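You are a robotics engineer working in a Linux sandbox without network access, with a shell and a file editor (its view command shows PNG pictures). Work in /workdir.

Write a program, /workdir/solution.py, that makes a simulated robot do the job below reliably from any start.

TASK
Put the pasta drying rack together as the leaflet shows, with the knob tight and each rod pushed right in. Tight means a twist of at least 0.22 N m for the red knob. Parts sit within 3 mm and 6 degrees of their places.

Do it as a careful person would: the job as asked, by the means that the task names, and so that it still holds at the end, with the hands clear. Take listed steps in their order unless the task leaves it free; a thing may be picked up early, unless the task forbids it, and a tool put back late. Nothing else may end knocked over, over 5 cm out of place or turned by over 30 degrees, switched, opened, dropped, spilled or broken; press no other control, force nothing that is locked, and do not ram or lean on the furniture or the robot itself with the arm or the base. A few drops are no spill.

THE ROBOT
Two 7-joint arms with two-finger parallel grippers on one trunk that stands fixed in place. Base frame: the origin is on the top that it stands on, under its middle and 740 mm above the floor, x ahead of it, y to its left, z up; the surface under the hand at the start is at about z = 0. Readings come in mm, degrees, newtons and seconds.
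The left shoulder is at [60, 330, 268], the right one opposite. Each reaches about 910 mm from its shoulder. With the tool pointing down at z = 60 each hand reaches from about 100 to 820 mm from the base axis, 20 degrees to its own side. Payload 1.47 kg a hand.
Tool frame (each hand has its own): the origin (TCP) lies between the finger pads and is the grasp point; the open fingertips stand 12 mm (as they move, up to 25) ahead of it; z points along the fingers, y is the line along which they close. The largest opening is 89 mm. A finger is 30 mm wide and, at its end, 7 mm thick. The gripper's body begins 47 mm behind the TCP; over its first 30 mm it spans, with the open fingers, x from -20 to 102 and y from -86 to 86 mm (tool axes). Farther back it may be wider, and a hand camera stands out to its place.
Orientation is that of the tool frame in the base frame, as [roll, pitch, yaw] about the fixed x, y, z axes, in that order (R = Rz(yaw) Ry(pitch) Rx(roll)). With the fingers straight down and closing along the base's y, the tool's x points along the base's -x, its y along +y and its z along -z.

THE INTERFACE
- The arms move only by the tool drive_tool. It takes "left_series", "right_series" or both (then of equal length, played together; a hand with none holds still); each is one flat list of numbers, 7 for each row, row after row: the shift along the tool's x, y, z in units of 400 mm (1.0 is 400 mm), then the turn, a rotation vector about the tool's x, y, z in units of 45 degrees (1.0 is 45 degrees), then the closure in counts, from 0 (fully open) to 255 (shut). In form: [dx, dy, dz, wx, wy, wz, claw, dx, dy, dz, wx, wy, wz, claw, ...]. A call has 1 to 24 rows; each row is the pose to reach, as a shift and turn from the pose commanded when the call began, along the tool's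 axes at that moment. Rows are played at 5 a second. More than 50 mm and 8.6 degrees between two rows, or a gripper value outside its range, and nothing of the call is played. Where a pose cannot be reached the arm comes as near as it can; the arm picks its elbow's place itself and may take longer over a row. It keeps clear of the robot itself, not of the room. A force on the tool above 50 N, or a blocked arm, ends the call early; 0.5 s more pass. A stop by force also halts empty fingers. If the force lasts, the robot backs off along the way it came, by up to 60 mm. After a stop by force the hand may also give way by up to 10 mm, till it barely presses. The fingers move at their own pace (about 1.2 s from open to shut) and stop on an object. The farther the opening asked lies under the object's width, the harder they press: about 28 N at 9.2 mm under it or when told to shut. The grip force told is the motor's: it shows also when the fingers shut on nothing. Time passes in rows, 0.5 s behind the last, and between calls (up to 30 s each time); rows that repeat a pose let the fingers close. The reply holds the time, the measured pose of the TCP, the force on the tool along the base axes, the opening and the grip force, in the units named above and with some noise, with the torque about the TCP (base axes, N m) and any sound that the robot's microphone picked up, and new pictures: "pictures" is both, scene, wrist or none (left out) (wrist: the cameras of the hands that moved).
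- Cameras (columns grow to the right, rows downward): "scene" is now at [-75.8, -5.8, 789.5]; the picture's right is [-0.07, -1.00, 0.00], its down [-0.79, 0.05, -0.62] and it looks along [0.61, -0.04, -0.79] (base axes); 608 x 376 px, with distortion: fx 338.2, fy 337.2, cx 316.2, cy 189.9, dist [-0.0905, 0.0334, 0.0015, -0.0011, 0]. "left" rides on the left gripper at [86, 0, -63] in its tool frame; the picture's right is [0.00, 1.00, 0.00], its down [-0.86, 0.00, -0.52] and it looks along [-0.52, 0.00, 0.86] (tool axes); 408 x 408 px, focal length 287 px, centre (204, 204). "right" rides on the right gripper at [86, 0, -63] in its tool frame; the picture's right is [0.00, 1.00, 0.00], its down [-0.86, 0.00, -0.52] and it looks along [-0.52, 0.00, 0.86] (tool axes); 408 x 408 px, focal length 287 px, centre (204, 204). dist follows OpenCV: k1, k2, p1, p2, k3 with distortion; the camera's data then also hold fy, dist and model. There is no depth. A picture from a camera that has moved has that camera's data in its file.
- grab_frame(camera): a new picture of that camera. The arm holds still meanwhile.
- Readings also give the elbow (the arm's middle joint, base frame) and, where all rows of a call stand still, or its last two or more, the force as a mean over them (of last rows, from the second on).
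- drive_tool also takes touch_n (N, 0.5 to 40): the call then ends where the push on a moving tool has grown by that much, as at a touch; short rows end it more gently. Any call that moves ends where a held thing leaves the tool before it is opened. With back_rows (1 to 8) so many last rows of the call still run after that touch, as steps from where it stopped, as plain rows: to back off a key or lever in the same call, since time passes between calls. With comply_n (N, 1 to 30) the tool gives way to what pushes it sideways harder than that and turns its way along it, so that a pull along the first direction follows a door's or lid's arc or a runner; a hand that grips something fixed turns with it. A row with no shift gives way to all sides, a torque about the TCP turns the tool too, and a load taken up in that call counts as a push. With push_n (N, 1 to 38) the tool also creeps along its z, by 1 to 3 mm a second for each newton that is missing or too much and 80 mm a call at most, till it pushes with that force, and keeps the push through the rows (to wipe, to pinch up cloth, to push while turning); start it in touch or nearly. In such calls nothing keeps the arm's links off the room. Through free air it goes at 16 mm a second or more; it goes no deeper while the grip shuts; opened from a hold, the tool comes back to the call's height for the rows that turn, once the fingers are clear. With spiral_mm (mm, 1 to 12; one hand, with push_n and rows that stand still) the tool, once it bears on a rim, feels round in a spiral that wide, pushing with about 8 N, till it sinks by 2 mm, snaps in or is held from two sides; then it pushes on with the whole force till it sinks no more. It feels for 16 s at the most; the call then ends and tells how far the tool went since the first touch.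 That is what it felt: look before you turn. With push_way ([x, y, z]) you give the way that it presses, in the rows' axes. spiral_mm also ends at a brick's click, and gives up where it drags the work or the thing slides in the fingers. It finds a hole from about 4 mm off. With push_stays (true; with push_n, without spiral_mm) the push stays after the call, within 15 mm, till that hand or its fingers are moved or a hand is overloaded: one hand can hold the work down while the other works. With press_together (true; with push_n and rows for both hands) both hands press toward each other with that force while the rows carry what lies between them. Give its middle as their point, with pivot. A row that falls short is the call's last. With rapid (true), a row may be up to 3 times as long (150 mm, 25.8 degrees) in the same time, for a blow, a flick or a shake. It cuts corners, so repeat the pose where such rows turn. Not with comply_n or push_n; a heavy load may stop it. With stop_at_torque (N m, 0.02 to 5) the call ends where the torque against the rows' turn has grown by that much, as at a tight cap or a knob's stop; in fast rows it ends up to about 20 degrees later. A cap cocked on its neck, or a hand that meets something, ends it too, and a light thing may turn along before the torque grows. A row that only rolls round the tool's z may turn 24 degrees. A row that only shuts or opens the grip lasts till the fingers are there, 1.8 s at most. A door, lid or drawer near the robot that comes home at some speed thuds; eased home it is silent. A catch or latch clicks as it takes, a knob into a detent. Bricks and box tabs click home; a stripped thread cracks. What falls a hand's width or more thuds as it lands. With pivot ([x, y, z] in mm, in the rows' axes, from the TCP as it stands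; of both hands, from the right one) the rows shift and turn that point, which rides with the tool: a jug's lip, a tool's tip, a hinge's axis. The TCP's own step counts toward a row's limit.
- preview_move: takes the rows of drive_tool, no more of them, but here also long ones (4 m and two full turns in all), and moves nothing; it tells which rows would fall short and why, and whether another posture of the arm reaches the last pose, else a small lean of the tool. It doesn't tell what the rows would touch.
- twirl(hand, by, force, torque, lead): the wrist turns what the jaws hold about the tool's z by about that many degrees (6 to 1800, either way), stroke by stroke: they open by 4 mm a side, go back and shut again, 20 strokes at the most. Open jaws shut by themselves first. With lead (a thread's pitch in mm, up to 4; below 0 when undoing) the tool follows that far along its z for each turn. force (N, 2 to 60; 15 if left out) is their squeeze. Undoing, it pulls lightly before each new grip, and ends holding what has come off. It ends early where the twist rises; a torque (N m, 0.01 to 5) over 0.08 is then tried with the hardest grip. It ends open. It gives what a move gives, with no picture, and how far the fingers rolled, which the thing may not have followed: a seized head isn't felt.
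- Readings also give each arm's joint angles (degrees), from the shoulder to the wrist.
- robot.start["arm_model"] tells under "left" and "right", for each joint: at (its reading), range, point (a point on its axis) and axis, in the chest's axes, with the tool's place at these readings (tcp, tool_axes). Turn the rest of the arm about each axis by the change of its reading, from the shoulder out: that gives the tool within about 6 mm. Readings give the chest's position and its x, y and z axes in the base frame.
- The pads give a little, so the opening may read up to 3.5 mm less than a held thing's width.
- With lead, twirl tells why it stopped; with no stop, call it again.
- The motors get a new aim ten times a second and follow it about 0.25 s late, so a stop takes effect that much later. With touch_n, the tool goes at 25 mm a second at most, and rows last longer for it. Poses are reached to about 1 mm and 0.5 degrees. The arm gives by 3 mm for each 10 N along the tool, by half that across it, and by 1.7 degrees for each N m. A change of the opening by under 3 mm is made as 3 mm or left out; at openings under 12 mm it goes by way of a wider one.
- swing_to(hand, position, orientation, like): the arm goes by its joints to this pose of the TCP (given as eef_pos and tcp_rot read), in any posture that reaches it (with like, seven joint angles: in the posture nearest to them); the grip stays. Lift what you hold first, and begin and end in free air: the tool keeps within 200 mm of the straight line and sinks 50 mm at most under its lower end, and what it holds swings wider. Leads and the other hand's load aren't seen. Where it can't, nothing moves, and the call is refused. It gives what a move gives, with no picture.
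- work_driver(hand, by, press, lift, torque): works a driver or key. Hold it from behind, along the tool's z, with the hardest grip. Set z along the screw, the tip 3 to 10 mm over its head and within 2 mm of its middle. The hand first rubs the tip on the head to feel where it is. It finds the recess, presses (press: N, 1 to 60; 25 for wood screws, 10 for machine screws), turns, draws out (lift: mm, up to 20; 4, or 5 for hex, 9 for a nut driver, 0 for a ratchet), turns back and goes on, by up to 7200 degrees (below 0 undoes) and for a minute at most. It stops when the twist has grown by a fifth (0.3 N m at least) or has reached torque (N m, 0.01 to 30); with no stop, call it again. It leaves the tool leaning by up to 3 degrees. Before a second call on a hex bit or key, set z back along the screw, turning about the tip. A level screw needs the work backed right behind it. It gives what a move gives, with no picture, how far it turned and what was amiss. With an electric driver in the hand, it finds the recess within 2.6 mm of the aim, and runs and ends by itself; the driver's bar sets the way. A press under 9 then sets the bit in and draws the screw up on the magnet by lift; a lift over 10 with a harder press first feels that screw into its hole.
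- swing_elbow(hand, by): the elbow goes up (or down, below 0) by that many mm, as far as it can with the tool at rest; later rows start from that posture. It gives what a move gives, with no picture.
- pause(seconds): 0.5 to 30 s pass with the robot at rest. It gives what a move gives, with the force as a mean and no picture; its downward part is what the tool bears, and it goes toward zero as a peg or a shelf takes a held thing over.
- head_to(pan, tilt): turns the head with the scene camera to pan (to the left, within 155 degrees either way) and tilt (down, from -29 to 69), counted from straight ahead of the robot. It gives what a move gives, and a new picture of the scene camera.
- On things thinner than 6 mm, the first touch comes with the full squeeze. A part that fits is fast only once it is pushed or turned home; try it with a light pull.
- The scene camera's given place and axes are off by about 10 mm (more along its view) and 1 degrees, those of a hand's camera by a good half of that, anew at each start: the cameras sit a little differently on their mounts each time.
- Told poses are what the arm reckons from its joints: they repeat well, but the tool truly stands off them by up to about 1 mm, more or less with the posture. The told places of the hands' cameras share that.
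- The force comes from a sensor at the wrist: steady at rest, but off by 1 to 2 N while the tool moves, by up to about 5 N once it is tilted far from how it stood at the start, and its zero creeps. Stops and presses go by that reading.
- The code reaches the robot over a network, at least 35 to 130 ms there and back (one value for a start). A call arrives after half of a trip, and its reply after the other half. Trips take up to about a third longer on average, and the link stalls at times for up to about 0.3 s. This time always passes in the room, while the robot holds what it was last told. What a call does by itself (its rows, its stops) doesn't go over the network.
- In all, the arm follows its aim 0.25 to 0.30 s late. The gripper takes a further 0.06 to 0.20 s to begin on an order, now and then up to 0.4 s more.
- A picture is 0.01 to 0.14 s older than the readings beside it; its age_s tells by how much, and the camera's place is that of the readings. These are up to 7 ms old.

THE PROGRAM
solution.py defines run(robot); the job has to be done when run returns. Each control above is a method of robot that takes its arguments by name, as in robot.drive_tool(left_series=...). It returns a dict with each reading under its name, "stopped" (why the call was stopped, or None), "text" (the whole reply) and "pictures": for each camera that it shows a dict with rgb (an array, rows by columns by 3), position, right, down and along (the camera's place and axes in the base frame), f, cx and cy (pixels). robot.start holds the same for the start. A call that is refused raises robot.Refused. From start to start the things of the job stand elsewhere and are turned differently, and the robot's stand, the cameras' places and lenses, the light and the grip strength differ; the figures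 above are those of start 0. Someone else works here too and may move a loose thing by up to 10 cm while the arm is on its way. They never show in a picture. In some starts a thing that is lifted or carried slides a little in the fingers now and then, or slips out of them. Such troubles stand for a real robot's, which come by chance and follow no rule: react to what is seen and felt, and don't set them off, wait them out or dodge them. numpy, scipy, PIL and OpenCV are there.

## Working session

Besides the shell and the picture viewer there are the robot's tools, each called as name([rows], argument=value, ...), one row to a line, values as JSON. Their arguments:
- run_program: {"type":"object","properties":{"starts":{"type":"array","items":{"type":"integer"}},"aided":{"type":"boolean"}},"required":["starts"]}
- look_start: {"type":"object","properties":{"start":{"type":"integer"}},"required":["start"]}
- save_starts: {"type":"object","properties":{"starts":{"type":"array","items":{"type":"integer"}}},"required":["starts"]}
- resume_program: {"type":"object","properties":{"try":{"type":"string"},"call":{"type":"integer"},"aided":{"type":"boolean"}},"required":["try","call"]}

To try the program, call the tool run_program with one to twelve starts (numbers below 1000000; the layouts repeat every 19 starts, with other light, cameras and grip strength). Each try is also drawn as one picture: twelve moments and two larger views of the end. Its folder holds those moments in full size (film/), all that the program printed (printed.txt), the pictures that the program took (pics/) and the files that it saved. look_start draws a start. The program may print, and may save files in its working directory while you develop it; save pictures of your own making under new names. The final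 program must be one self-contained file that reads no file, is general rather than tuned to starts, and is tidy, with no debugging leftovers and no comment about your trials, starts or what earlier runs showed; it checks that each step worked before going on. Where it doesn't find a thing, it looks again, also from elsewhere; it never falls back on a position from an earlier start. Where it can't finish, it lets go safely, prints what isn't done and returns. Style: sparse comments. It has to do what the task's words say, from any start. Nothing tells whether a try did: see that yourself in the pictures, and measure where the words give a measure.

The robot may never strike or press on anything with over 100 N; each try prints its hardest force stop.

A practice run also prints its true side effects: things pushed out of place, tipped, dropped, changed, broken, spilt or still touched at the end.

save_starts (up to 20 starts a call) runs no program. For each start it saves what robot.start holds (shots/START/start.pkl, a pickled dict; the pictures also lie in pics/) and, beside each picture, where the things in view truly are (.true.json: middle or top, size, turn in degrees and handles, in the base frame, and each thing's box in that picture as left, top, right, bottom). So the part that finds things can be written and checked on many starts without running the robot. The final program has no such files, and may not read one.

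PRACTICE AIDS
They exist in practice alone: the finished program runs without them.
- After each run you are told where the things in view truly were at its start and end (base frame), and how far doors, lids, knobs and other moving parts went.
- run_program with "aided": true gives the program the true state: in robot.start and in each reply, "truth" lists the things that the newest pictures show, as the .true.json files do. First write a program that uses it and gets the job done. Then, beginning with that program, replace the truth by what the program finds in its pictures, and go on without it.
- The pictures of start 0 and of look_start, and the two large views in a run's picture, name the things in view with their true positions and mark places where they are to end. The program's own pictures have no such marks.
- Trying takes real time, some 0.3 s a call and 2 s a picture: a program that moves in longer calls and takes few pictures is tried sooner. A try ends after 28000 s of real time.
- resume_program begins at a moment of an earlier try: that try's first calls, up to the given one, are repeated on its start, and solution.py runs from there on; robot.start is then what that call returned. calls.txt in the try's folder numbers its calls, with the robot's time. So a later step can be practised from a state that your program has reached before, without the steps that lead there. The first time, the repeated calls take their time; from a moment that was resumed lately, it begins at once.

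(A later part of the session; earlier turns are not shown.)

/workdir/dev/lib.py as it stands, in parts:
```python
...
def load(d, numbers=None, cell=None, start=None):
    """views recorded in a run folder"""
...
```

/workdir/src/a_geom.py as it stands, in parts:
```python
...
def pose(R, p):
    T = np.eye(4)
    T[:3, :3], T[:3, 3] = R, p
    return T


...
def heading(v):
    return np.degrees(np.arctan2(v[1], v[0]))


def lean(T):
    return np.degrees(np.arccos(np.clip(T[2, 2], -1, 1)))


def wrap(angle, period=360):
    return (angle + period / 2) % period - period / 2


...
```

run_program(starts=[29,30,31,33,34,35,36,37], aided=true)

```text
start 29: the program ran to its end; ended at 1433 s after 763 calls; force stops 0; side effects: none; picture: runs/036_start29/film.png
truly, at the start (base frame, mm): notched foot middle [483.0, 89.0, 12.0], turned -170.0 degrees; arched foot middle [388.0, -280.0, 22.0], turned 90.0 degrees; rack post middle [464.0, -261.0, 35.0], turned -180.0 degrees; pale hub middle [539.0, -422.0, 29.0], turned 75.0 degrees; drying rod middle [643.0, 337.0, 27.0], turned 1.0 degrees; drying rod middle [605.0, 336.0, 27.0], turned 1.0 degrees; drying rod middle [567.0, 336.0, 27.0], turned 1.0 degrees; drying rod middle [529.0, 335.0, 27.0], turned 1.0 degrees; red collar middle [557.0, -93.0, 18.0], turned -153.0 degrees; dark hub middle [553.0, -275.0, 29.0], turned 90.0 degrees; drying rod middle [491.0, 334.0, 27.0], turned 1.0 degrees; drying rod middle [453.0, 334.0, 27.0], turned 1.0 degrees; drying rod middle [415.0, 333.0, 27.0], turned 1.0 degrees; drying rod middle [377.0, 332.0, 27.0], turned 1.0 degrees; brass washer middle [638.0, -320.0, 19.0], turned 90.0 degrees; red knob middle [638.0, -230.0, 26.0], turned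 90.0 degrees
truly, at the end (base frame, mm): notched foot middle [477.0, 47.0, 12.0], turned 146.0 degrees; arched foot middle [477.0, 47.0, 12.0], turned -124.0 degrees; rack post middle [477.0, 47.0, 135.0], turned 146.0 degrees; pale hub middle [477.0, 47.0, 180.0], turned 147.0 degrees; drying rod middle [400.0, 95.0, 171.0], turned -113.0 degrees; drying rod middle [552.0, -2.0, 172.0], turned -131.0 degrees; drying rod middle [429.0, -30.0, 172.0], turned -29.0 degrees; drying rod middle [525.0, 123.0, 171.0], turned 157.0 degrees; red collar middle [477.0, 47.0, 207.0], turned 147.0 degrees; dark hub middle [477.0, 47.0, 234.0], turned 57.0 degrees; drying rod middle [564.0, 67.0, 225.0], turned -85.0 degrees; drying rod middle [389.0, 28.0, 225.0], turned -75.0 degrees; drying rod middle [456.0, 135.0, 225.0], turned -158.0 degrees; drying rod middle [492.0, -41.0, 225.0], turned -173.0 degrees; brass washer middle [477.0, 47.0, 254.0], turned 151.0 degrees; red knob middle [477.0, 47.0, 271.0], turned 79.0 degrees
The rack is together, with the knob tight and all eight rods pushed in.

start 30: the program ran to its end; ended at 1347 s after 664 calls; force stops 0; side effects: none; picture: runs/036_start30/film.png
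truly, at the start (base frame, mm): notched foot middle [450.0, 103.0, 12.0], turned -153.0 degrees; arched foot middle [388.0, -180.0, 22.0], turned 90.0 degrees; rack post middle [464.0, -161.0, 35.0], turned -180.0 degrees; pale hub middle [552.0, -340.0, 28.0], turned 108.0 degrees; drying rod middle [630.0, 416.0, 27.0], turned -1.0 degrees; drying rod middle [592.0, 417.0, 27.0], turned -1.0 degrees; drying rod middle [554.0, 417.0, 27.0], turned -1.0 degrees; drying rod middle [516.0, 417.0, 27.0], turned -1.0 degrees; red collar middle [574.0, -21.0, 18.0], turned 1.0 degrees; dark hub middle [553.0, -175.0, 29.0], turned 90.0 degrees; drying rod middle [478.0, 418.0, 27.0], turned -1.0 degrees; drying rod middle [440.0, 418.0, 27.0], turned -1.0 degrees; drying rod middle [402.0, 418.0, 27.0], turned -1.0 degrees; drying rod middle [364.0, 419.0, 27.0], turned -1.0 degrees; brass washer middle [638.0, -220.0, 19.0], turned 90.0 degrees; red knob middle [638.0, -130.0, 26.0], turned 90.0 degrees
truly, at the end (base frame, mm): notched foot middle [472.0, 137.0, 12.0], turned -136.0 degrees; arched foot middle [472.0, 137.0, 12.0], turned -46.0 degrees; rack post middle [471.0, 137.0, 135.0], turned 46.0 degrees; pale hub middle [472.0, 137.0, 180.0], turned -134.0 degrees; drying rod middle [407.0, 200.0, 172.0], turned -126.0 degrees; drying rod middle [535.0, 73.0, 172.0], turned -137.0 degrees; drying rod middle [409.0, 72.0, 172.0], turned -36.0 degrees; drying rod middle [535.0, 202.0, 171.0], turned -53.0 degrees; red collar middle [471.0, 137.0, 207.0], turned -45.0 degrees; dark hub middle [471.0, 137.0, 234.0], turned 135.0 degrees; drying rod middle [472.0, 226.0, 225.0], turned -9.0 degrees; drying rod middle [469.0, 47.0, 225.0], turned 1.0 degrees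; drying rod middle [382.0, 136.0, 225.0], turned 82.0 degrees; drying rod middle [561.0, 138.0, 225.0], turned 100.0 degrees; brass washer middle [471.0, 136.0, 254.0], turned 140.0 degrees; red knob middle [471.0, 137.0, 271.0], turned 83.0 degrees
The rack is together, with the knob tight and all eight rods pushed in.

start 31: the program ran to its end; ended at 1358 s after 670 calls; force stops 0; side effects: none; picture: runs/036_start31/film.png
truly, at the start (base frame, mm): notched foot middle [434.0, 12.0, 12.0], turned -146.0 degrees; arched foot middle [388.0, -280.0, 22.0], turned 90.0 degrees; rack post middle [464.0, -261.0, 35.0], turned -180.0 degrees; pale hub middle [601.0, -441.0, 28.0], turned 165.0 degrees; drying rod middle [641.0, 286.0, 27.0], turned -5.0 degrees; drying rod middle [604.0, 289.0, 27.0], turned -5.0 degrees; drying rod middle [566.0, 293.0, 27.0], turned -5.0 degrees; drying rod middle [528.0, 296.0, 27.0], turned -5.0 degrees; red collar middle [687.0, -413.0, 15.0], turned 85.0 degrees; dark hub middle [553.0, -275.0, 29.0], turned 90.0 degrees; drying rod middle [490.0, 300.0, 27.0], turned -5.0 degrees; drying rod middle [452.0, 304.0, 27.0], turned -5.0 degrees; drying rod middle [414.0, 307.0, 27.0], turned -5.0 degrees; drying rod middle [377.0, 311.0, 27.0], turned -5.0 degrees; brass washer middle [638.0, -320.0, 19.0], turned 90.0 degrees; red knob middle [632.0, -203.0, 26.0], turned -166.0 degrees
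truly, at the end (base frame, mm): notched foot middle [475.0, 37.0, 12.0], turned -137.0 degrees; arched foot middle [475.0, 37.0, 12.0], turned 133.0 degrees; rack post middle [475.0, 37.0, 135.0], turned 133.0 degrees; pale hub middle [475.0, 37.0, 180.0], turned -135.0 degrees; drying rod middle [411.0, 101.0, 172.0], turned -127.0 degrees; drying rod middle [538.0, -27.0, 173.0], turned -137.0 degrees; drying rod middle [413.0, -28.0, 171.0], turned 136.0 degrees; drying rod middle [538.0, 102.0, 172.0], turned -53.0 degrees; red collar middle [475.0, 38.0, 207.0], turned -136.0 degrees; dark hub middle [475.0, 37.0, 234.0], turned 134.0 degrees; drying rod middle [386.0, 38.0, 225.0], turned -82.0 degrees; drying rod middle [565.0, 36.0, 225.0], turned -99.0 degrees; drying rod middle [474.0, -52.0, 225.0], turned 0.0 degrees; drying rod middle [476.0, 127.0, 225.0], turned -8.0 degrees; brass washer middle [475.0, 38.0, 254.0], turned 134.0 degrees; red knob middle [475.0, 37.0, 271.0], turned 175.0 degrees
The rack is together, with the knob tight and all eight rods pushed in.

start 33: the program ran to its end; ended at 1322 s after 646 calls; force stops 0; side effects: none; picture: runs/036_start33/film.png
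truly, at the start (base frame, mm): notched foot middle [493.0, -77.0, 12.0], turned -161.0 degrees; arched foot middle [388.0, -380.0, 22.0], turned 90.0 degrees; rack post middle [464.0, -361.0, 35.0], turned -180.0 degrees; pale hub middle [553.0, -534.0, 29.0], turned 81.0 degrees; drying rod middle [649.0, 173.0, 27.0], turned -2.0 degrees; drying rod middle [611.0, 174.0, 27.0], turned -2.0 degrees; drying rod middle [573.0, 176.0, 27.0], turned -2.0 degrees; drying rod middle [535.0, 177.0, 27.0], turned -2.0 degrees; red collar middle [430.0, -192.0, 18.0], turned -101.0 degrees; dark hub middle [553.0, -375.0, 29.0], turned 90.0 degrees; drying rod middle [497.0, 178.0, 27.0], turned -2.0 degrees; drying rod middle [459.0, 180.0, 27.0], turned -2.0 degrees; drying rod middle [421.0, 181.0, 27.0], turned -2.0 degrees; drying rod middle [383.0, 183.0, 27.0], turned -2.0 degrees; brass washer middle [638.0, -420.0, 19.0], turned 90.0 degrees; red knob middle [645.0, -357.0, 26.0], turned -159.0 degrees
truly, at the end (base frame, mm): notched foot middle [459.0, -69.0, 12.0], turned -139.0 degrees; arched foot middle [459.0, -69.0, 12.0], turned -49.0 degrees; rack post middle [459.0, -69.0, 135.0], turned 131.0 degrees; pale hub middle [459.0, -69.0, 180.0], turned 132.0 degrees; drying rod middle [399.0, -3.0, 171.0], turned -135.0 degrees; drying rod middle [522.0, -134.0, 172.0], turned -138.0 degrees; drying rod middle [392.0, -129.0, 172.0], turned -47.0 degrees; drying rod middle [527.0, -10.0, 171.0], turned -58.0 degrees; red collar middle [459.0, -69.0, 207.0], turned -138.0 degrees; dark hub middle [460.0, -69.0, 234.0], turned 132.0 degrees; drying rod middle [466.0, 20.0, 225.0], turned -13.0 degrees; drying rod middle [457.0, -159.0, 226.0], turned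 1.0 degrees; drying rod middle [370.0, -66.0, 225.0], turned -90.0 degrees; drying rod middle [549.0, -72.0, 225.0], turned -94.0 degrees; brass washer middle [460.0, -69.0, 254.0], turned 167.0 degrees; red knob middle [459.0, -69.0, 271.0], turned -175.0 degrees
The rack is together, with the knob tight and all eight rods pushed in.

start 34: the program ran to its end; ended at 1280 s after 657 calls; force stops 0; side effects: none; picture: runs/036_start34/film.png
truly, at the start (base frame, mm): notched foot middle [595.0, -10.0, 12.0], turned -2.0 degrees; arched foot middle [390.0, -386.0, 22.0], turned 91.0 degrees; rack post middle [465.0, -367.0, 35.0], turned -179.0 degrees; pale hub middle [569.0, -519.0, 29.0], turned -25.0 degrees; drying rod middle [646.0, 222.0, 27.0], turned 3.0 degrees; drying rod middle [608.0, 220.0, 27.0], turned 3.0 degrees; drying rod middle [570.0, 218.0, 27.0], turned 3.0 degrees; drying rod middle [532.0, 216.0, 27.0], turned 3.0 degrees; red collar middle [661.0, -274.0, 18.0], turned -23.0 degrees; dark hub middle [555.0, -379.0, 29.0], turned 91.0 degrees; drying rod middle [494.0, 214.0, 27.0], turned 3.0 degrees; drying rod middle [457.0, 212.0, 27.0], turned 3.0 degrees; drying rod middle [419.0, 210.0, 27.0], turned 3.0 degrees; drying rod middle [381.0, 208.0, 27.0], turned 3.0 degrees; brass washer middle [640.0, -423.0, 19.0], turned 91.0 degrees; red knob middle [639.0, -333.0, 26.0], turned 91.0 degrees
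truly, at the end (base frame, mm): notched foot middle [479.0, -42.0, 12.0], turned 48.0 degrees; arched foot middle [479.0, -42.0, 12.0], turned -42.0 degrees; rack post middle [479.0, -41.0, 135.0], turned 137.0 degrees; pale hub middle [479.0, -41.0, 180.0], turned 49.0 degrees; drying rod middle [410.0, 16.0, 171.0], turned -121.0 degrees; drying rod middle [547.0, -100.0, 172.0], turned -130.0 degrees; drying rod middle [417.0, -108.0, 171.0], turned -43.0 degrees; drying rod middle [537.0, 27.0, 172.0], turned 148.0 degrees; red collar middle [479.0, -41.0, 207.0], turned 49.0 degrees; dark hub middle [479.0, -41.0, 234.0], turned 139.0 degrees; drying rod middle [474.0, 48.0, 225.0], turned -5.0 degrees; drying rod middle [483.0, -131.0, 226.0], turned 4.0 degrees; drying rod middle [389.0, -50.0, 225.0], turned -82.0 degrees; drying rod middle [568.0, -38.0, 225.0], turned -97.0 degrees; brass washer middle [479.0, -41.0, 254.0], turned 139.0 degrees; red knob middle [479.0, -41.0, 271.0], turned 56.0 degrees
The rack is together, with the knob tight and all eight rods pushed in.

start 35: the program ran to its end; ended at 1302 s after 641 calls; force stops 0; side effects: none; picture: runs/036_start35/film.png
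truly, at the start (base frame, mm): notched foot middle [516.0, 71.0, 12.0], turned 37.0 degrees; arched foot middle [338.0, -230.0, 22.0], turned 90.0 degrees; rack post middle [414.0, -211.0, 35.0], turned -180.0 degrees; pale hub middle [530.0, -379.0, 29.0], turned -17.0 degrees; drying rod middle [604.0, 352.0, 27.0], turned -1.0 degrees; drying rod middle [566.0, 352.0, 27.0], turned -1.0 degrees; drying rod middle [528.0, 353.0, 27.0], turned -1.0 degrees; drying rod middle [490.0, 354.0, 27.0], turned -1.0 degrees; red collar middle [605.0, -124.0, 18.0], turned 90.0 degrees; dark hub middle [503.0, -225.0, 29.0], turned 90.0 degrees; drying rod middle [452.0, 354.0, 27.0], turned -1.0 degrees; drying rod middle [414.0, 355.0, 27.0], turned -1.0 degrees; drying rod middle [376.0, 355.0, 27.0], turned -1.0 degrees; drying rod middle [338.0, 356.0, 27.0], turned -1.0 degrees; brass washer middle [588.0, -270.0, 19.0], turned 90.0 degrees; red knob middle [618.0, -180.0, 26.0], turned 86.0 degrees
truly, at the end (base frame, mm): notched foot middle [473.0, 85.0, 12.0], turned 43.0 degrees; arched foot middle [473.0, 85.0, 12.0], turned -47.0 degrees; rack post middle [473.0, 85.0, 135.0], turned 43.0 degrees; pale hub middle [473.0, 85.0, 180.0], turned 135.0 degrees; drying rod middle [410.0, 21.0, 172.0], turned -42.0 degrees; drying rod middle [538.0, 148.0, 171.0], turned 143.0 degrees; drying rod middle [536.0, 20.0, 171.0], turned -138.0 degrees; drying rod middle [410.0, 149.0, 171.0], turned -133.0 degrees; red collar middle [473.0, 85.0, 207.0], turned 135.0 degrees; dark hub middle [473.0, 85.0, 234.0], turned 135.0 degrees; drying rod middle [475.0, 174.0, 225.0], turned -173.0 degrees; drying rod middle [474.0, -5.0, 226.0], turned 8.0 degrees; drying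 rod middle [383.0, 84.0, 225.0], turned -81.0 degrees; drying rod middle [562.0, 83.0, 225.0], turned 97.0 degrees; brass washer middle [473.0, 85.0, 254.0], turned 135.0 degrees; red knob middle [473.0, 85.0, 271.0], turned 18.0 degrees
The rack is together, with the knob tight and all eight rods pushed in.

start 36: the program ran to its end; ended at 1322 s after 653 calls; force stops 0; side effects: none; picture: runs/036_start36/film.png
truly, at the start (base frame, mm): notched foot middle [523.0, -30.0, 12.0], turned 10.0 degrees; arched foot middle [388.0, -330.0, 22.0], turned 90.0 degrees; rack post middle [464.0, -311.0, 35.0], turned -180.0 degrees; pale hub middle [553.0, -435.0, 29.0], turned 90.0 degrees; drying rod middle [660.0, 270.0, 27.0], turned 2.0 degrees; drying rod middle [622.0, 269.0, 27.0], turned 2.0 degrees; drying rod middle [584.0, 267.0, 27.0], turned 2.0 degrees; drying rod middle [546.0, 266.0, 27.0], turned 2.0 degrees; red collar middle [663.0, -147.0, 18.0], turned -104.0 degrees; dark hub middle [553.0, -325.0, 29.0], turned 90.0 degrees; drying rod middle [508.0, 265.0, 27.0], turned 2.0 degrees; drying rod middle [470.0, 263.0, 27.0], turned 2.0 degrees; drying rod middle [432.0, 262.0, 27.0], turned 2.0 degrees; drying rod middle [394.0, 261.0, 27.0], turned 2.0 degrees; brass washer middle [638.0, -370.0, 19.0], turned 90.0 degrees; red knob middle [655.0, -274.0, 26.0], turned 102.0 degrees
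truly, at the end (base frame, mm): notched foot middle [475.0, 9.0, 12.0], turned 49.0 degrees; arched foot middle [475.0, 9.0, 12.0], turned -42.0 degrees; rack post middle [474.0, 9.0, 135.0], turned 140.0 degrees; pale hub middle [474.0, 8.0, 180.0], turned 139.0 degrees; drying rod middle [533.0, 76.0, 172.0], turned -49.0 degrees; drying rod middle [415.0, -60.0, 171.0], turned -39.0 degrees; drying rod middle [407.0, 69.0, 171.0], turned -123.0 degrees; drying rod middle [544.0, -49.0, 171.0], turned -129.0 degrees; red collar middle [475.0, 9.0, 207.0], turned -40.0 degrees; dark hub middle [475.0, 9.0, 234.0], turned 140.0 degrees; drying rod middle [466.0, 98.0, 225.0], turned -2.0 degrees; drying rod middle [482.0, -81.0, 225.0], turned 7.0 degrees; drying rod middle [385.0, 0.0, 225.0], turned -76.0 degrees; drying rod middle [564.0, 18.0, 225.0], turned -92.0 degrees; brass washer middle [474.0, 9.0, 254.0], turned 142.0 degrees; red knob middle [474.0, 9.0, 271.0], turned 116.0 degrees
The rack is together, with the knob tight and all eight rods pushed in.

start 37: the program ran to its end; ended at 1457 s after 725 calls; force stops 0; side effects: none; picture: runs/036_start37/film.png
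truly, at the start (base frame, mm): notched foot middle [526.0, -1.0, 12.0], turned -14.0 degrees; arched foot middle [388.0, -280.0, 22.0], turned 90.0 degrees; rack post middle [464.0, -261.0, 35.0], turned -180.0 degrees; pale hub middle [553.0, -385.0, 29.0], turned 90.0 degrees; drying rod middle [627.0, 252.0, 27.0], turned 1.0 degrees; drying rod middle [589.0, 252.0, 27.0], turned 1.0 degrees; drying rod middle [551.0, 251.0, 27.0], turned 1.0 degrees; drying rod middle [513.0, 251.0, 27.0], turned 1.0 degrees; red collar middle [384.0, -126.0, 18.0], turned -29.0 degrees; dark hub middle [553.0, -275.0, 29.0], turned 90.0 degrees; drying rod middle [475.0, 250.0, 27.0], turned 1.0 degrees; drying rod middle [437.0, 250.0, 27.0], turned 1.0 degrees; drying rod middle [399.0, 249.0, 27.0], turned 1.0 degrees; drying rod middle [361.0, 249.0, 27.0], turned 1.0 degrees; brass washer middle [638.0, -320.0, 19.0], turned 90.0 degrees; red knob middle [660.0, -260.0, 26.0], turned -2.0 degrees
truly, at the end (base frame, mm): notched foot middle [491.0, 14.0, 12.0], turned -48.0 degrees; arched foot middle [491.0, 14.0, 12.0], turned -138.0 degrees; rack post middle [491.0, 14.0, 135.0], turned 130.0 degrees; pale hub middle [492.0, 14.0, 180.0], turned 130.0 degrees; drying rod middle [562.0, 71.0, 171.0], turned -60.0 degrees; drying rod middle [581.0, 5.0, 225.0], turned 75.0 degrees; drying rod middle [403.0, 25.0, 225.0], turned -95.0 degrees; drying rod middle [481.0, -75.0, 225.0], turned -5.0 degrees; red collar middle [492.0, 15.0, 207.0], turned -50.0 degrees; dark hub middle [492.0, 15.0, 234.0], turned 130.0 degrees; drying rod middle [498.0, 104.0, 225.0], turned -176.0 degrees; drying rod middle [547.0, -56.0, 172.0], turned -143.0 degrees; drying rod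 middle [436.0, 85.0, 172.0], turned -140.0 degrees; drying rod middle [421.0, -42.0, 171.0], turned -52.0 degrees; brass washer middle [491.0, 14.0, 254.0], turned 128.0 degrees; red knob middle [491.0, 14.0, 271.0], turned -56.0 degrees
The rack is together, with the knob tight and all eight rods pushed in.
```

```bash
cd /workdir; for s in 29 30 31 33 34 35 36 37; do echo "--- $s"; grep "MISHAP\| ! \|dab\|final\|find \|pressed\|touched\|on the rack" runs/036_start$s/notes.txt | grep -v "twirl" | cut -c1-170; echo "refused $(grep -c REFUSED runs/036_start$s/notes.txt)  $(grep '== ' runs/036_start$s/notes.txt | tail -1 | cut -c40-)"; done
```

```text
--- 29
[169 v53]   dab at -4.1 [-0.18 -0.12 -0.  ] [-0.3  0.1  0.9] [0. 0. 0.]
[205 v62]   dab at -2.1 [ 0.34  0.04 -0.  ] [-0.1  0.2  0.1] [0.1 0.1 0. ]
[212 v62]   dab at -2.2 [-1.01 -0.18  0.  ] [-0.1  0.   0.5] [0.  0.1 0. ]
[216 v62]   dab at -2.4 [-0.22  0.57  0.  ] [-0.2  0.  -0.1] [0.1 0.1 0. ]
[220 v62]   dab at -2.1 [ 0.18 -0.53 -0.  ] [-0.3  0.4  0.4] [0. 0. 0.]
[224 v62]   dab at -2.2 [ 0.68  0.67 -0.  ] [ 0.1  0.  -0.1] [0. 0. 0.]
[231 v62]   dab at -2.2 [-0.43 -1.    0.  ] [0.2 0.2 0.1] [0. 0. 0.]
[243 v66]   dab at -2.3 [-0.01 -0.07  0.  ] [-0.3  0.4  0.3] [0.  0.1 0. ]
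[246 v66]   dab at -2.3 [ 0.43  0.58 -0.  ] [0.  0.2 0.1] [0.  0.1 0. ]
[253 v66]   dab at -2.4 [-0.32  0.21  0.  ] [ 0.2 -0.4  0.2] [0.1 0.  0. ]
[256 v66]   dab at -2.3 [ 0.68 -0.69 -0.  ] [-0.1  0.2  0.3] [0.  0.1 0. ]
[263 v66]   dab at -2.3 [ 0.09 -1.32  0.  ] [0.1 0.  0.3] [0. 0. 0.]
[267 v66]   dab at -2.3 [-1.12 -0.6   0.  ] [0.2 0.4 0.3] [0. 0. 0.]
[281 v70]   dab at -2.4 [-0.58 -0.67  0.  ] [0.1 0.1 0.8] [-0.1 -0.1  0. ]
[284 v70]   dab at -2.1 [-0.15  0.17  0.  ] [-0.4  0.2  0.2] [0. 0. 0.]
[291 v70]   dab at -2.2 [ 1.02  0.63 -0.  ] [0.  0.1 0.2] [-0.1 -0.1  0. ]
[294 v70]   dab at -2.4 [ 0.45 -0.43 -0.  ] [-0.4  0.1  0.2] [0. 0. 0.]
[301 v70]   dab at -2.2 [-0.95  1.07  0.  ] [ 0.3 -0.2  0.2] [0. 0. 0.]
[305 v70]   dab at -2.3 [ 0.32  0.63 -0.  ] [0.  0.1 0.1] [-0.1  0.   0. ]
[307 v70] MISHAP Failed('the dark hub does not go on') | None | lower_on < fit_part < build
[383 v94]   dab at -0.1 [ 0.07 -0.29 -0.  ] [0.3 0.  0.6] [0. 0. 0.]
[760 v220]  final [1.29 0.25 1.58 0.32 1.22 0.74 1.16 0.84]
refused 1  ods are right in t=1407 real=2613 cpu=317 rss=277
--- 30
[184 v59] touched on the way None [-0.2  -0.78  0.13 -0.44  0.03 -0.38]
[185 v59] MISHAP Failed('the dark hub is not where it should be') | None | take < lower_on < fit_part < build
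[194 v63] find dark hub at [ 552.75 -174.43    0.  ] 0.88 [ 571.8  -256.7     9.56] [-0. -0.  1.]
[662 v212]  final [0.96 1.3  1.23 2.11 0.35 0.74 1.22 1.16]
refused 0  ods are right in t=1331 real=2395 cpu=302 rss=250
--- 31
[377 v124]    ! drive_tool heard: thud
[377 v124] MISHAP Failed('the rod 3 is not where it should be') | None | check_hold < act < play < drive < slide < take < insert < fit_rod < build
[389 v128] find rod 3 at [563.98 293.16   0.  ] 0.82 [587.08 291.34  26.09] [ 0.1   1.   -0.01]
[651 v214]  final [ 1.35  1.58 -1.83  1.45  0.95  1.22  0.89  2.29]
[659 v214]  pressed True span 359.7 [array([0.7, 1.6, 0.6]), array([-0.9, -0.3,  1.5])]
[668 v216]  final [ 1.66  1.73  1.43  1.37  1.04 -0.1   0.59  1.66]
refused 0  ods are right in t=1293 real=2447 cpu=287 rss=256
--- 33
[639 v208]  final [1.86 1.55 1.18 0.56 0.19 0.71 1.28 0.91]
refused 5  ods are right in t=1302 real=2495 cpu=339 rss=281
--- 34
[158 v53]   dab at -2.2 [ 0.06 -0.25  0.  ] [ 0.1 -0.4  0.4] [ 0.  -0.1  0. ]
[165 v53]   dab at -2.4 [-0.14  0.25 -0.  ] [-0.1 -0.4  0.7] [0. 0. 0.]
[170 v53]   dab at -2.4 [ 0.66  0.35 -0.  ] [-0.4 -0.7  0.5] [ 0.  -0.1  0. ]
[177 v53]   dab at -2.6 [-1.14 -0.05  0.  ] [-0.2 -0.6  0.7] [0. 0. 0.]
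[519 v167] MISHAP Failed('the left arm finds no way') | None | follow < team_up < insert < fit_rod < build
[652 v210]  final [1.41 2.03 1.7  0.92 1.51 0.61 0.96 0.97]
refused 3  ods are right in t=1261 real=2458 cpu=303 rss=260
--- 35
[639 v208]  final [ 1.66 -0.24  0.29  1.2   1.57  1.6   1.1  -0.73]
refused 0  ods are right in t=1286 real=2421 cpu=297 rss=256
--- 36
[628 v200]   dab at -3.8 [-0.05  0.47  0.25] [ 0.5 -0.7 -0.2] [-1.5  0.5 -0.2]
[651 v206]  final [ 0.1   1.96  1.35 -1.01  1.15  1.33  0.73  0.16]
refused 0  ods are right in t=1303 real=2508 cpu=279 rss=250
--- 37
[131 v44]   dab at -2.5 [-0.05  0.07 -0.  ] [0.1 0.  0.3] [0.  0.1 0. ]
[137 v44]   dab at -2.5 [ 0.13 -0.67  0.  ] [0.2 0.  0.4] [0. 0. 0.]
[143 v44]   dab at -2.7 [ 0.69  0.65 -0.  ] [-0.1 -0.2  0.3] [0. 0. 0.]
[362 v109]    ! swing_to heard: thud
[362 v109]    ! swing_to stopped (left hand): the held thing left the tool; the commanded pose is now the measured one
[362 v109] MISHAP Failed('the rod 2 is not where it should be') | stopped (left hand): the held thing left the tool; the commanded pose is now the measured one | check_ho
[370 v111] rod 2 on the rack 0.45
[374 v113] find rod 2 at [385.85 -86.29   0.  ] 0.62 [ 489.08 -204.83   13.52] [ 0.75  0.66 -0.02]
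[668 v211] MISHAP Failed('the rod 2 is not where it should be') | None | insert < fit_rod < build
[672 v213] rod 2 on the rack 0.81 [ 2.35 -1.71 -0.89 -0.05  0.25 -1.07]
[676 v215]  final [1.91 2.02 2.67 3.42 1.85 0.61 2.34 3.04]
[683 v215]  pressed True span 360.2 [array([0. , 0.6, 1.5]), array([ 1.4, -0.4,  0.1])]
[691 v217]  final [1.75 1.87 0.27 0.92 2.19 2.27 2.68 3.14]
[698 v217]  pressed True span 359.5 [array([0.1, 1.5, 1.8]), array([ 1.2, -0.9,  0.6])]
[706 v219]  final [1.75 1.99 1.51 1.27 1.18 1.87 3.45 3.26]
[713 v219]  pressed True span 359.9 [array([-0.9,  0.7,  1.7]), array([2.4, 0. , 0.8])]
[721 v221]  final [1.66 1.94 0.69 1.09 0.99 2.11 2.53 1.03]
refused 2  ods are right in t=1333 real=2520 cpu=333 rss=278
```

```bash
cd /workdir; cat runs/036_start*/notes.txt | grep " in True\| in False" | sed 's/^\[[^]]*\]//' | awk '{print $2,$4}' | sort | uniq -c | awk '{printf "%s:%s×%s ", $2,$3,$1}'; echo; cat runs/036_start*/notes.txt | grep " in True" | wc -l;  cat runs/036_start*/notes.txt | grep "between the" | awk '{print $6}' | sort | uniq -c | awk '{printf "%s×%s ", $2,$1}'; echo;  cat runs/036_start*/notes.txt | grep "\]  rod 0" | awk '{print $4}' | sort | uniq -c | awk '{printf "%s×%s ", $2,$1}'; echo; cat runs/036_start*/notes.txt | grep " in True" | sed 's/^\[[^]]*\]//' | cut -c1-60 | awk '{printf "%s |", $0; if (NR%3==0) print ""}' | head -16
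```

```text
True:-0.0×3 True:-0.1×4 True:-0.2×8 True:-0.3×8 True:-0.4×3 True:-0.5×9 True:-0.6×1 True:-0.7×3 True:-0.8×3 True:-0.9×2 True:-1.1×1 True:-1.3×2 True:-1.5×1 True:-3.8×1 True:0.0×3 True:0.1×2 True:0.2×3 True:0.3×1 True:0.4×3 True:0.5×1 True:0.6×1 True:0.8×1 
64
0.04×1 0.55×1 0.56×1 0.58×1 0.60×1 0.62×1 0.63×1 0.64×1 0.65×1 0.66×5 0.67×2 0.68×6 0.69×1 0.70×1 0.71×5 0.72×4 0.73×6 0.74×9 0.75×8 0.76×5 0.77×11 0.78×7 0.79×10 0.80×3 0.81×9 0.82×7 0.83×6 0.84×6 0.85×6 0.86×5 
0.35×1 0.61×1 0.62×1 0.66×1 0.67×2 0.68×2 0.69×2 0.70×2 0.71×4 0.72×9 0.73×4 0.74×4 0.75×3 0.76×6 0.77×5 0.78×4 0.79×2 0.80×1 0.81×4 0.83×2 0.84×2 0.86×1 0.87×1 
  in True felt -1.5 [0.04 0.21 0.36] [ 0.7 -0.1 -1.3] |  in True felt -0.1 [ 0.75 -0.47  0.58] [ 0.3 -0.5 -0.7] |  in True felt -0.2 [0.7  0.07 0.79] [-0.3 -0.2 -1. ] |
  in True felt 0.2 [ 0.63 -0.16 -0.02] [ 0.9  0.1 -0.6] |  in True felt 0.2 [ 0.91  0.05 -0.22] [ 0.8 -0.4 -1.9] |  in True felt -0.8 [0.29 0.09 0.53] [-0.8 -0.2 -1.2] |
  in True felt -3.8 [ 0.54 -0.17 -2.72] [ 0.7  0.8 -0.4] |  in True felt -0.2 [0.3  0.59 0.6 ] [ 1.2 -0.9 -1.9] |  in True felt -0.5 [ 0.51 -0.67  0.96] [-0.5 -1.1  0.9] |
  in True felt 0.4 [0.52 1.18 0.86] [-0.7 -1.2  0.9] |  in True felt -0.0 [ 0.32 -0.69  1.39] [-0.2 -1.1  0.4] |  in True felt 0.0 [ 1.31 -0.3   0.78] [ 0.6 -1.3  0.7] |
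  in True felt 0.0 [ 0.39 -0.14  0.43] [-0.2 -0.4  0.3] |  in True felt 0.1 [ 0.71 -0.14  1.88] [-0.3 -2.  -0.3] |  in True felt 0.6 [0.53 0.11 1.  ] [-0.9 -0.8 -0.1] |
  in True felt -0.5 [ 0.46 -0.71  0.44] [ 0.4 -1.3 -0.3] |  in True felt -0.9 [ 0.65 -0.3  -0.01] [ 0.6  0.8 -1. ] |  in True felt -1.3 [0.48 0.22 0.61] [ 0.2  0.1 -2.2] |
  in True felt -0.5 [ 0.19 -0.64  0.49] [ 0.4  0.3 -0.4] |  in True felt -0.8 [ 0.75 -0.01  0.63] [ 0.4  0.7 -0.1] |  in True felt -0.4 [ 0.05  0.06 -0.14] [-0.1  1.4 -0.7] |
  in True felt -0.2 [0.63 0.08 0.32] [1.3 0.6 0.1] |  in True felt -0.3 [ 0.35 -0.3   0.71] [-0.1 -0.3  0.4] |  in True felt -0.0 [-0.95 -0.04  0.14] [0.5 1.4 0.6] |
  in True felt 0.4 [ 0.67 -0.04  0.96] [ 0.6  0.  -0.8] |  in True felt 0.0 [0.38 0.38 1.1 ] [0.7 0.  0. ] |  in True felt 0.3 [0.6  0.23 0.66] [ 0.6 -0.4 -0.3] |
  in True felt 0.2 [0.72 0.59 0.63] [0.9 0.8 0. ] |  in True felt -0.5 [-0.01 -0.03  0.72] [0.8 0.9 0.1] |  in True felt -0.7 [ 0.73 -0.23  0.85] [ 0.5 -0.1 -1.5] |
  in True felt 0.1 [ 0.35 -0.23  0.3 ] [ 0.  -0.4 -0.8] |  in True felt -0.2 [0.08 0.06 1.11] [ 1.8  0.  -1.1] |  in True felt -0.8 [ 0.44 -0.33  0.6 ] [-1.2  1.9  0.3] |
  in True felt -0.2 [0.41 0.17 0.84] [-3.   2.7  1.5] |  in True felt -0.3 [ 0.5  -0.15  0.42] [-2.4 -0.1  4. ] |  in True felt 0.4 [1.38 0.1  0.95] [ 1.   1.1 -0.2] |
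  in True felt -0.5 [0.17 0.03 0.66] [-0.6  1.3 -0.1] |  in True felt -0.1 [ 0.9 -0.2  1. ] [ 0.2 -3.3  2. ] |  in True felt -0.5 [ 0.36 -0.02  0.39] [-2.3  1.   1.7] |
  in True felt -0.0 [0.66 0.22 0.65] [-0.5  1.7  1.6] |  in True felt -0.3 [ 0.8  -0.1   0.41] [-0.5 -0.4  0.8] |  in True felt -0.7 [0.69 0.19 0.62] [-0.4 -0.5  1.4] |
  in True felt -1.1 [0.72 0.7  0.52] [-0.6 -0.4 -0.3] |  in True felt -0.7 [ 0.93 -0.23  0.98] [-1.2  0.   1.6] |  in True felt -0.3 [ 1.07 -0.04  0.85] [-0.9  0.6  1.2] |
  in True felt -1.3 [ 1.49 -0.01  1.22] [-1.4 -1.8 -0.2] |  in True felt 0.5 [0.33 0.4  0.11] [-1.9 -0.2  1.3] |  in True felt -0.9 [0.92 0.14 0.43] [-0.5 -0.3  1.1] |
```

```bash
cd /workdir; grep -n "== 5 fitting the collar" -A 62 runs/036_start29/notes.txt | grep -v "dab at" | cut -c1-215; cat > dev/yawtrace.py <<'E'
"""estimated against true yaw (mod 90) per view"""
from lib import *
d='/workdir/runs/'+sys.argv[1]; N={'post':'rack post','collar':'red collar'}
for n in range(int(sys.argv[2]),int(sys.argv[3])+1):
    r=pickle.load(open(f'{d}/v{n:03d}.pkl','rb')); s=r['state']; tr={t['name']:t for t in s.get('truth',[])}; out=[]
    for nm,T,h in r['bodies']:
        if nm in ('notched foot','post','pale hub','dark hub','collar') and N.get(nm,nm) in tr:
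            if h: T=pose(Rotation.from_euler('xyz',s[h+'_tcp_rot'],degrees=True).as_matrix(),s[h+'_eef_pos'])@T
            t=tr[N.get(nm,nm)]
            if h or T[2,3]>100 or nm in('post','notched foot'): out.append(f"{nm[:4]}{'*' if h else ''} est {wrap(heading(T[:3,0]),90):.1f} true {wrap(t['yaw'],90):.0f} tilt {lean(T):.1f}/{t['tilt']}")
    print(n,r['hand'],' | '.join(out))
E
cd dev; python3 yawtrace.py 036_start29 47 80
```

```text
57:[140 v46] == 5 fitting the collar t=254 real=423 cpu=81 rss=277
58-[146 v47] take collar: right cost 4.1 w34 tilt 1 seen 0.82 [-0.51 -0.47  0.28  0.31  0.21 -0.11]
59-[149 v48]  between the fingers 0.68 [ 0.32 -0.12  0.42 -0.56 -0.5  -0.92]
60-[152 v49]  width 34.0 in hand 0.66 0.61 [-1.36 -0.26  0.62 -0.02 -0.73 -0.04]
61-[159 v49]  watch (180, 340, 85, 0) blur 0.19
62-[161 v51]  width 34.0 in hand 0.58 0.59 [ 1.1  -0.11 -0.54  0.17  1.59 -1.67]
63-[161 v51]    0.68/0.68/495: notc 0.83 arch 0.77 post 0.57 pale 0.69 coll 0.64 [-0.02 -0.12 -0.3   0.16 -0.07  1.26] [-0.27 -0.03  0.51 -0.07  0.   -0.23]
64-[164 v53]    0.69/0.69/499: notc 0.83 arch 0.78 post 0.58 pale 0.68 coll 0.74 [-0.23  0.21  0.28  0.04  0.   -0.02] [-0.15  0.04  0.1  -0.19 -0.11  0.14]
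66-[170 v53]  down True [ 0.41  0.18 48.76 -0.43  0.28 -0.06] [ 0.1  0.  -0.3]
67-[171 v53]  down False [ 0.41 -0.52  0.36 -0.43  0.28 -0.06] [-0.1  0.4 -0.2]
68-[175 v55]    0.72/0.71/420: notc 0.85 arch 0.67 post 0.61 pale 0.73 coll 0.65 [-0.05 -0.5  -0.01  0.07  0.   -0.84] [ 0.22  0.1  -0.44 -0.33  0.68 -0.22]
69-[175 v55]  off [  -0.01   -0.27   -0.37    0.69    0.93 -179.25]
70-[175 v55] == 6 fitting the dark hub t=308 real=493 cpu=90 rss=277
71-[179 v56] take dark hub: right cost 3.1 w34 tilt 1 seen 0.82 [-0.4   0.23  0.21 -0.19 -0.49  0.41]
72-[182 v57]  between the fingers 0.73 [ 0.23 -0.55  0.37 -0.03  0.06 -0.32]
73-[185 v58]  width 34.0 in hand 0.71 0.67 [-0.03 -0.09 -0.14 -0.05 -0.04  0.15]
74-[191 v58] REFUSED swing_to it found no way there; nothing moved
75-[193 v58]  watch (250, 240, 85, 0) blur 0.25
76-[195 v60]  width 34.0 in hand 0.67 0.62 [-0.13 -0.01  0.25  0.03 -0.16 -0.65]
77-[195 v60]    0.65/0.65/483: notc 0.82 arch 0.76 post 0.55 pale 0.65 coll 0.54 dark 0.68 [ 0.59 -0.03  0.32  0.21 -0.55 -0.4 ] [ 0.14 -0.09 -0.27  0.04  0.01 -0.46]
78-[198 v62]    0.67/0.67/454: notc 0.82 arch 0.77 post 0.58 pale 0.64 coll 0.55 dark 0.68 [-0.19 -0.27 -0.44  0.03  0.07 -0.8 ] [ 0.11  0.12 -0.2  -0.15  0.1   0.1 ]
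85-[235 v64]  width 34.0 in hand 0.69 0.63 [-0.15  0.03  0.36 -0.01  0.04  0.67]
86-[235 v64]    0.64/0.64/453: notc 0.83 arch 0.74 post 0.56 pale 0.65 coll 0.45 dark 0.68 [ 0.29 -0.1   0.42 -0.    0.01  0.36] [ 0.17 -0.07 -0.23  0.05  0.04 -0.19]
87-[238 v66]    0.67/0.67/456: notc 0.85 arch 0.71 post 0.59 pale 0.66 coll 0.49 dark 0.65 [-0.31 -0.06 -0.37 -0.03 -0.1  -0.21] [-0.04 -0.01 -0.01  0.03 -0.01  0.01]
94-[271 v68]  width 34.0 in hand 0.70 0.65 [-0.1   0.13 -0.05 -0.08 -0.11 -0.01]
95-[271 v68]    0.66/0.66/457: notc 0.85 arch 0.74 post 0.57 pale 0.64 coll 0.47 dark 0.70 [ 0.5  -0.14  0.07  0.02  0.12 -0.66] [ 0.25 -0.13 -0.19  0.06  0.07 -0.14]
96-[274 v70]    0.66/0.66/460: notc 0.84 arch 0.73 post 0.57 pale 0.65 coll 0.49 dark 0.68 [-0.1   0.04  0.16  0.03 -0.03  0.26] [-0.13  0.01  0.15 -0.   -0.07  0.03]
103-[307 v70] MISHAP Failed('the dark hub does not go on') | None | lower_on < fit_part < build
104-[307 v70] == 6 fitting the dark hub t=477 real=695 cpu=109 rss=277
105-[311 v72]    0.67/0.67/907: notc 0.78 arch 0.68 post 0.64 pale 0.64 coll 0.51 [ 0.06  0.84 -0.13  0.09 -0.13  1.61]
106-[316 v72]  watch (250, 340, 70, 0) blur 0.23
107-[318 v74]  width 34.0 in hand 0.65 0.60 [-0.07 -0.07  0.25  0.08 -0.    0.64]
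108-[318 v74]    0.69/0.69/592: notc 0.79 arch 0.75 post 0.54 pale 0.73 coll 0.69 dark 0.64 [-0.7  -0.47  0.83  0.06  0.05  1.31] [-0.2  -0.1  -0.03  0.01 -0.05  0.06]
109-[321 v76]    0.70/0.70/561: notc 0.82 arch 0.75 post 0.55 pale 0.74 coll 0.70 dark 0.64 [-0.24 -0.13  0.13 -0.11 -0.18 -0.18] [ 0.02  0.08 -0.13 -0.02  0.07 -0.4 ]
110-[324 v76]  down True [ 0.35  0.2  16.43  0.14 -0.23  0.43] [0.  0.2 0.1]
111-[325 v76]  down True [ 0.4   0.33 15.63  0.06 -0.17  0.43] [ 0.   0.4 -1.2]
112-[326 v76]  down True [ 0.55  0.1  15.33  0.14 -0.23  0.43] [-0.1  0.6 -0.5]
113-[330 v78]    0.68/0.68/426: notc 0.82 arch 0.72 post 0.46 pale 0.73 coll 0.51 dark 0.69 [ 0.09 -0.01 -0.4   0.08  0.1  -0.26] [ 0.29 -0.03 -0.33  0.15 -0.16  0.89]
114-[330 v78]  off [  -0.12   -0.13   -0.14   -0.2    -0.33 -178.84]
115-[330 v78] == 7 fitting the washer t=516 real=755 cpu=120 rss=277
116-[333 v79] take washer: right cost 4.2 w34 tilt 1 seen 0.81 [-1.38  0.35  0.14  0.07 -0.28 -0.  ]
117-[336 v80]  between the fingers 0.82 [0.18 0.18 0.86 0.01 0.01 0.  ]
118-[339 v81]  width 34.0 in hand 0.72 0.67 [-0.41  0.2   0.17 -0.14  0.25 -0.  ]
119-[343 v81]  watch (250, 0, 70, 0) blur 0.24
47 right notc est -33.0 true -33 tilt 0.0/0 | post est -31.6 true -32 tilt 0.1/0 | pale est -32.9 true -33 tilt 0.2/0
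48 right notc est -33.0 true -33 tilt 0.0/0 | post est -31.6 true -32 tilt 0.1/0 | pale est -32.9 true -33 tilt 0.2/0 | coll* est 26.4 true 27 tilt 0.6/0
49 right notc est -33.0 true -33 tilt 0.0/0 | post est -31.6 true -32 tilt 0.1/0 | pale est -32.9 true -33 tilt 0.2/0 | coll* est -31.7 true -31 tilt 0.2/1
50 left notc est -33.0 true -33 tilt 0.0/0 | post est -31.6 true -32 tilt 0.1/0 | pale est -32.9 true -33 tilt 0.2/0 | coll* est -31.7 true -31 tilt 0.2/1
51 right notc est -32.9 true -33 tilt 0.0/0 | post est -33.0 true -32 tilt 0.1/0 | pale est -31.6 true -33 tilt 0.2/0 | coll* est -32.7 true -34 tilt 0.3/1
52 left notc est -32.9 true -33 tilt 0.0/0 | post est -33.0 true -32 tilt 0.1/0 | pale est -31.6 true -33 tilt 0.2/0 | coll* est -32.7 true -34 tilt 0.3/1
53 right notc est -33.0 true -33 tilt 0.0/0 | post est -33.5 true -33 tilt 0.1/0 | pale est -31.6 true -33 tilt 0.2/0 | coll est -33.5 true -33 tilt 0.1/0
54 left notc est -33.0 true -33 tilt 0.0/0 | post est -33.5 true -33 tilt 0.1/0 | pale est -31.6 true -33 tilt 0.2/0 | coll est -33.5 true -33 tilt 0.1/0
55 right notc est -32.9 true -33 tilt 0.0/0 | post est -34.4 true -33 tilt 0.1/0 | pale est -32.5 true -33 tilt 0.2/0 | coll est -33.7 true -33 tilt 0.6/0
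56 right notc est -32.9 true -33 tilt 0.0/0 | post est -34.4 true -33 tilt 0.1/0 | pale est -32.5 true -33 tilt 0.2/0 | coll est -33.7 true -33 tilt 0.6/0
57 right notc est -32.9 true -33 tilt 0.0/0 | post est -34.4 true -33 tilt 0.1/0 | pale est -32.5 true -33 tilt 0.2/0 | dark* est 0.2 true 0 tilt 0.1/0 | coll est -33.7 true -33 tilt 0.6/0
58 right notc est -32.9 true -33 tilt 0.0/0 | post est -34.4 true -33 tilt 0.1/0 | pale est -32.5 true -33 tilt 0.2/0 | dark* est -34.5 true -35 tilt 0.3/0 | coll est -33.7 true -33 tilt 0.6/0
59 left notc est -32.9 true -33 tilt 0.0/0 | post est -34.4 true -33 tilt 0.1/0 | pale est -32.5 true -33 tilt 0.2/0 | dark* est -34.5 true -35 tilt 0.3/0 | coll est -33.7 true -33 tilt 0.6/0
60 right notc est -33.0 true -33 tilt 0.0/0 | post est -35.1 true -33 tilt 0.1/0 | pale est -33.0 true -33 tilt 0.1/0 | dark* est -35.0 true -36 tilt 0.3/0 | coll est -34.1 true -33 tilt 0.1/0
61 left notc est -33.0 true -33 tilt 0.0/0 | post est -35.1 true -33 tilt 0.1/0 | pale est -33.0 true -33 tilt 0.1/0 | dark* est -35.0 true -36 tilt 0.3/0 | coll est -34.1 true -33 tilt 0.1/0
62 right notc est -32.9 true -33 tilt 0.0/0 | post est -35.8 true -34 tilt 0.1/0 | pale est -32.9 true -33 tilt 0.1/0 | dark* est -35.8 true -37 tilt 0.3/0 | coll est -34.9 true -34 tilt 0.1/0
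63 left notc est -32.9 true -33 tilt 0.0/0 | post est -35.8 true -34 tilt 0.1/0 | pale est -32.9 true -33 tilt 0.1/0 | dark* est -35.8 true -37 tilt 0.3/0 | coll est -34.9 true -34 tilt 0.1/0
64 right notc est -33.0 true -33 tilt 0.0/0 | post est -36.4 true -34 tilt 0.1/0 | pale est -33.3 true -33 tilt 0.1/0 | dark* est -36.3 true -37 tilt 0.2/0 | coll est -34.5 true -34 tilt 0.1/0
65 left notc est -33.0 true -33 tilt 0.0/0 | post est -36.4 true -34 tilt 0.1/0 | pale est -33.3 true -33 tilt 0.1/0 | dark* est -36.3 true -37 tilt 0.2/0 | coll est -34.5 true -34 tilt 0.1/0
66 right notc est -33.0 true -33 tilt 0.0/0 | post est -36.8 true -34 tilt 0.0/0 | pale est -33.3 true -34 tilt 0.1/0 | dark* est -37.3 true -38 tilt 0.2/0 | coll est -34.8 true -34 tilt 0.1/0
67 left notc est -33.0 true -33 tilt 0.0/0 | post est -36.8 true -34 tilt 0.0/0 | pale est -33.3 true -34 tilt 0.1/0 | dark* est -37.3 true -38 tilt 0.2/0 | coll est -34.8 true -34 tilt 0.1/0
68 right notc est -33.0 true -33 tilt 0.0/0 | post est -37.5 true -34 tilt 0.1/0 | pale est -33.2 true -34 tilt 0.2/0 | dark* est -37.2 true -38 tilt 0.2/0 | coll est -35.4 true -34 tilt 0.1/0
69 left notc est -33.0 true -33 tilt 0.0/0 | post est -37.5 true -34 tilt 0.1/0 | pale est -33.2 true -34 tilt 0.2/0 | dark* est -37.2 true -38 tilt 0.2/0 | coll est -35.4 true -34 tilt 0.1/0
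70 left notc est -33.0 true -33 tilt 0.0/0 | post est -38.1 true -34 tilt 0.1/0 | pale est -33.3 true -34 tilt 0.1/0 | dark* est -38.2 true -39 tilt 0.5/1 | coll est -35.2 true -34 tilt 0.1/0
71 left notc est -33.0 true -33 tilt 0.0/0 | post est -38.1 true -34 tilt 0.1/0 | pale est -33.3 true -34 tilt 0.1/0 | dark* est -38.2 true -39 tilt 0.5/1 | coll est -35.2 true -34 tilt 0.1/0
72 right notc est -32.7 true -33 tilt 0.0/0 | post est -36.7 true -34 tilt 0.1/0 | pale est -33.9 true -34 tilt 0.1/0 | dark* est -36.5 true -37 tilt 0.3/0 | coll est -33.5 true -34 tilt 0.1/0
73 left notc est -32.7 true -33 tilt 0.0/0 | post est -36.7 true -34 tilt 0.1/0 | pale est -33.9 true -34 tilt 0.1/0 | dark* est -36.5 true -37 tilt 0.3/0 | coll est -33.5 true -34 tilt 0.1/0
74 right notc est -33.0 true -33 tilt 0.0/0 | post est -36.2 true -34 tilt 0.1/0 | pale est -34.2 true -34 tilt 0.1/0 | dark* est -36.7 true -37 tilt 0.2/0 | coll est -32.2 true -34 tilt 0.1/0
75 left notc est -33.0 true -33 tilt 0.0/0 | post est -36.2 true -34 tilt 0.1/0 | pale est -34.2 true -34 tilt 0.1/0 | dark* est -36.7 true -37 tilt 0.2/0 | coll est -32.2 true -34 tilt 0.1/0
76 right notc est -33.0 true -33 tilt 0.0/0 | post est -36.7 true -35 tilt 0.2/0 | pale est -34.1 true -34 tilt 0.2/0 | dark est -36.7 true -35 tilt 0.2/0 | coll est -32.4 true -35 tilt 0.2/0
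77 left notc est -33.0 true -33 tilt 0.0/0 | post est -36.7 true -35 tilt 0.2/0 | pale est -34.1 true -34 tilt 0.2/0 | dark est -36.7 true -35 tilt 0.2/0 | coll est -32.4 true -35 tilt 0.2/0
78 right notc est -33.0 true -33 tilt 0.0/0 | post est -37.0 true -35 tilt 0.1/0 | pale est -34.6 true -34 tilt 0.1/0 | dark est -35.8 true -35 tilt 0.4/0 | coll est -32.7 true -35 tilt 0.1/0
79 right notc est -33.0 true -33 tilt 0.0/0 | post est -37.0 true -35 tilt 0.1/0 | pale est -34.6 true -34 tilt 0.1/0 | dark est -35.8 true -35 tilt 0.4/0 | coll est -32.7 true -35 tilt 0.1/0
80 right notc est -33.0 true -33 tilt 0.0/0 | post est -37.0 true -35 tilt 0.1/0 | pale est -34.6 true -34 tilt 0.1/0 | dark est -35.8 true -35 tilt 0.4/0 | coll est -32.7 true -35 tilt 0.1/0
```

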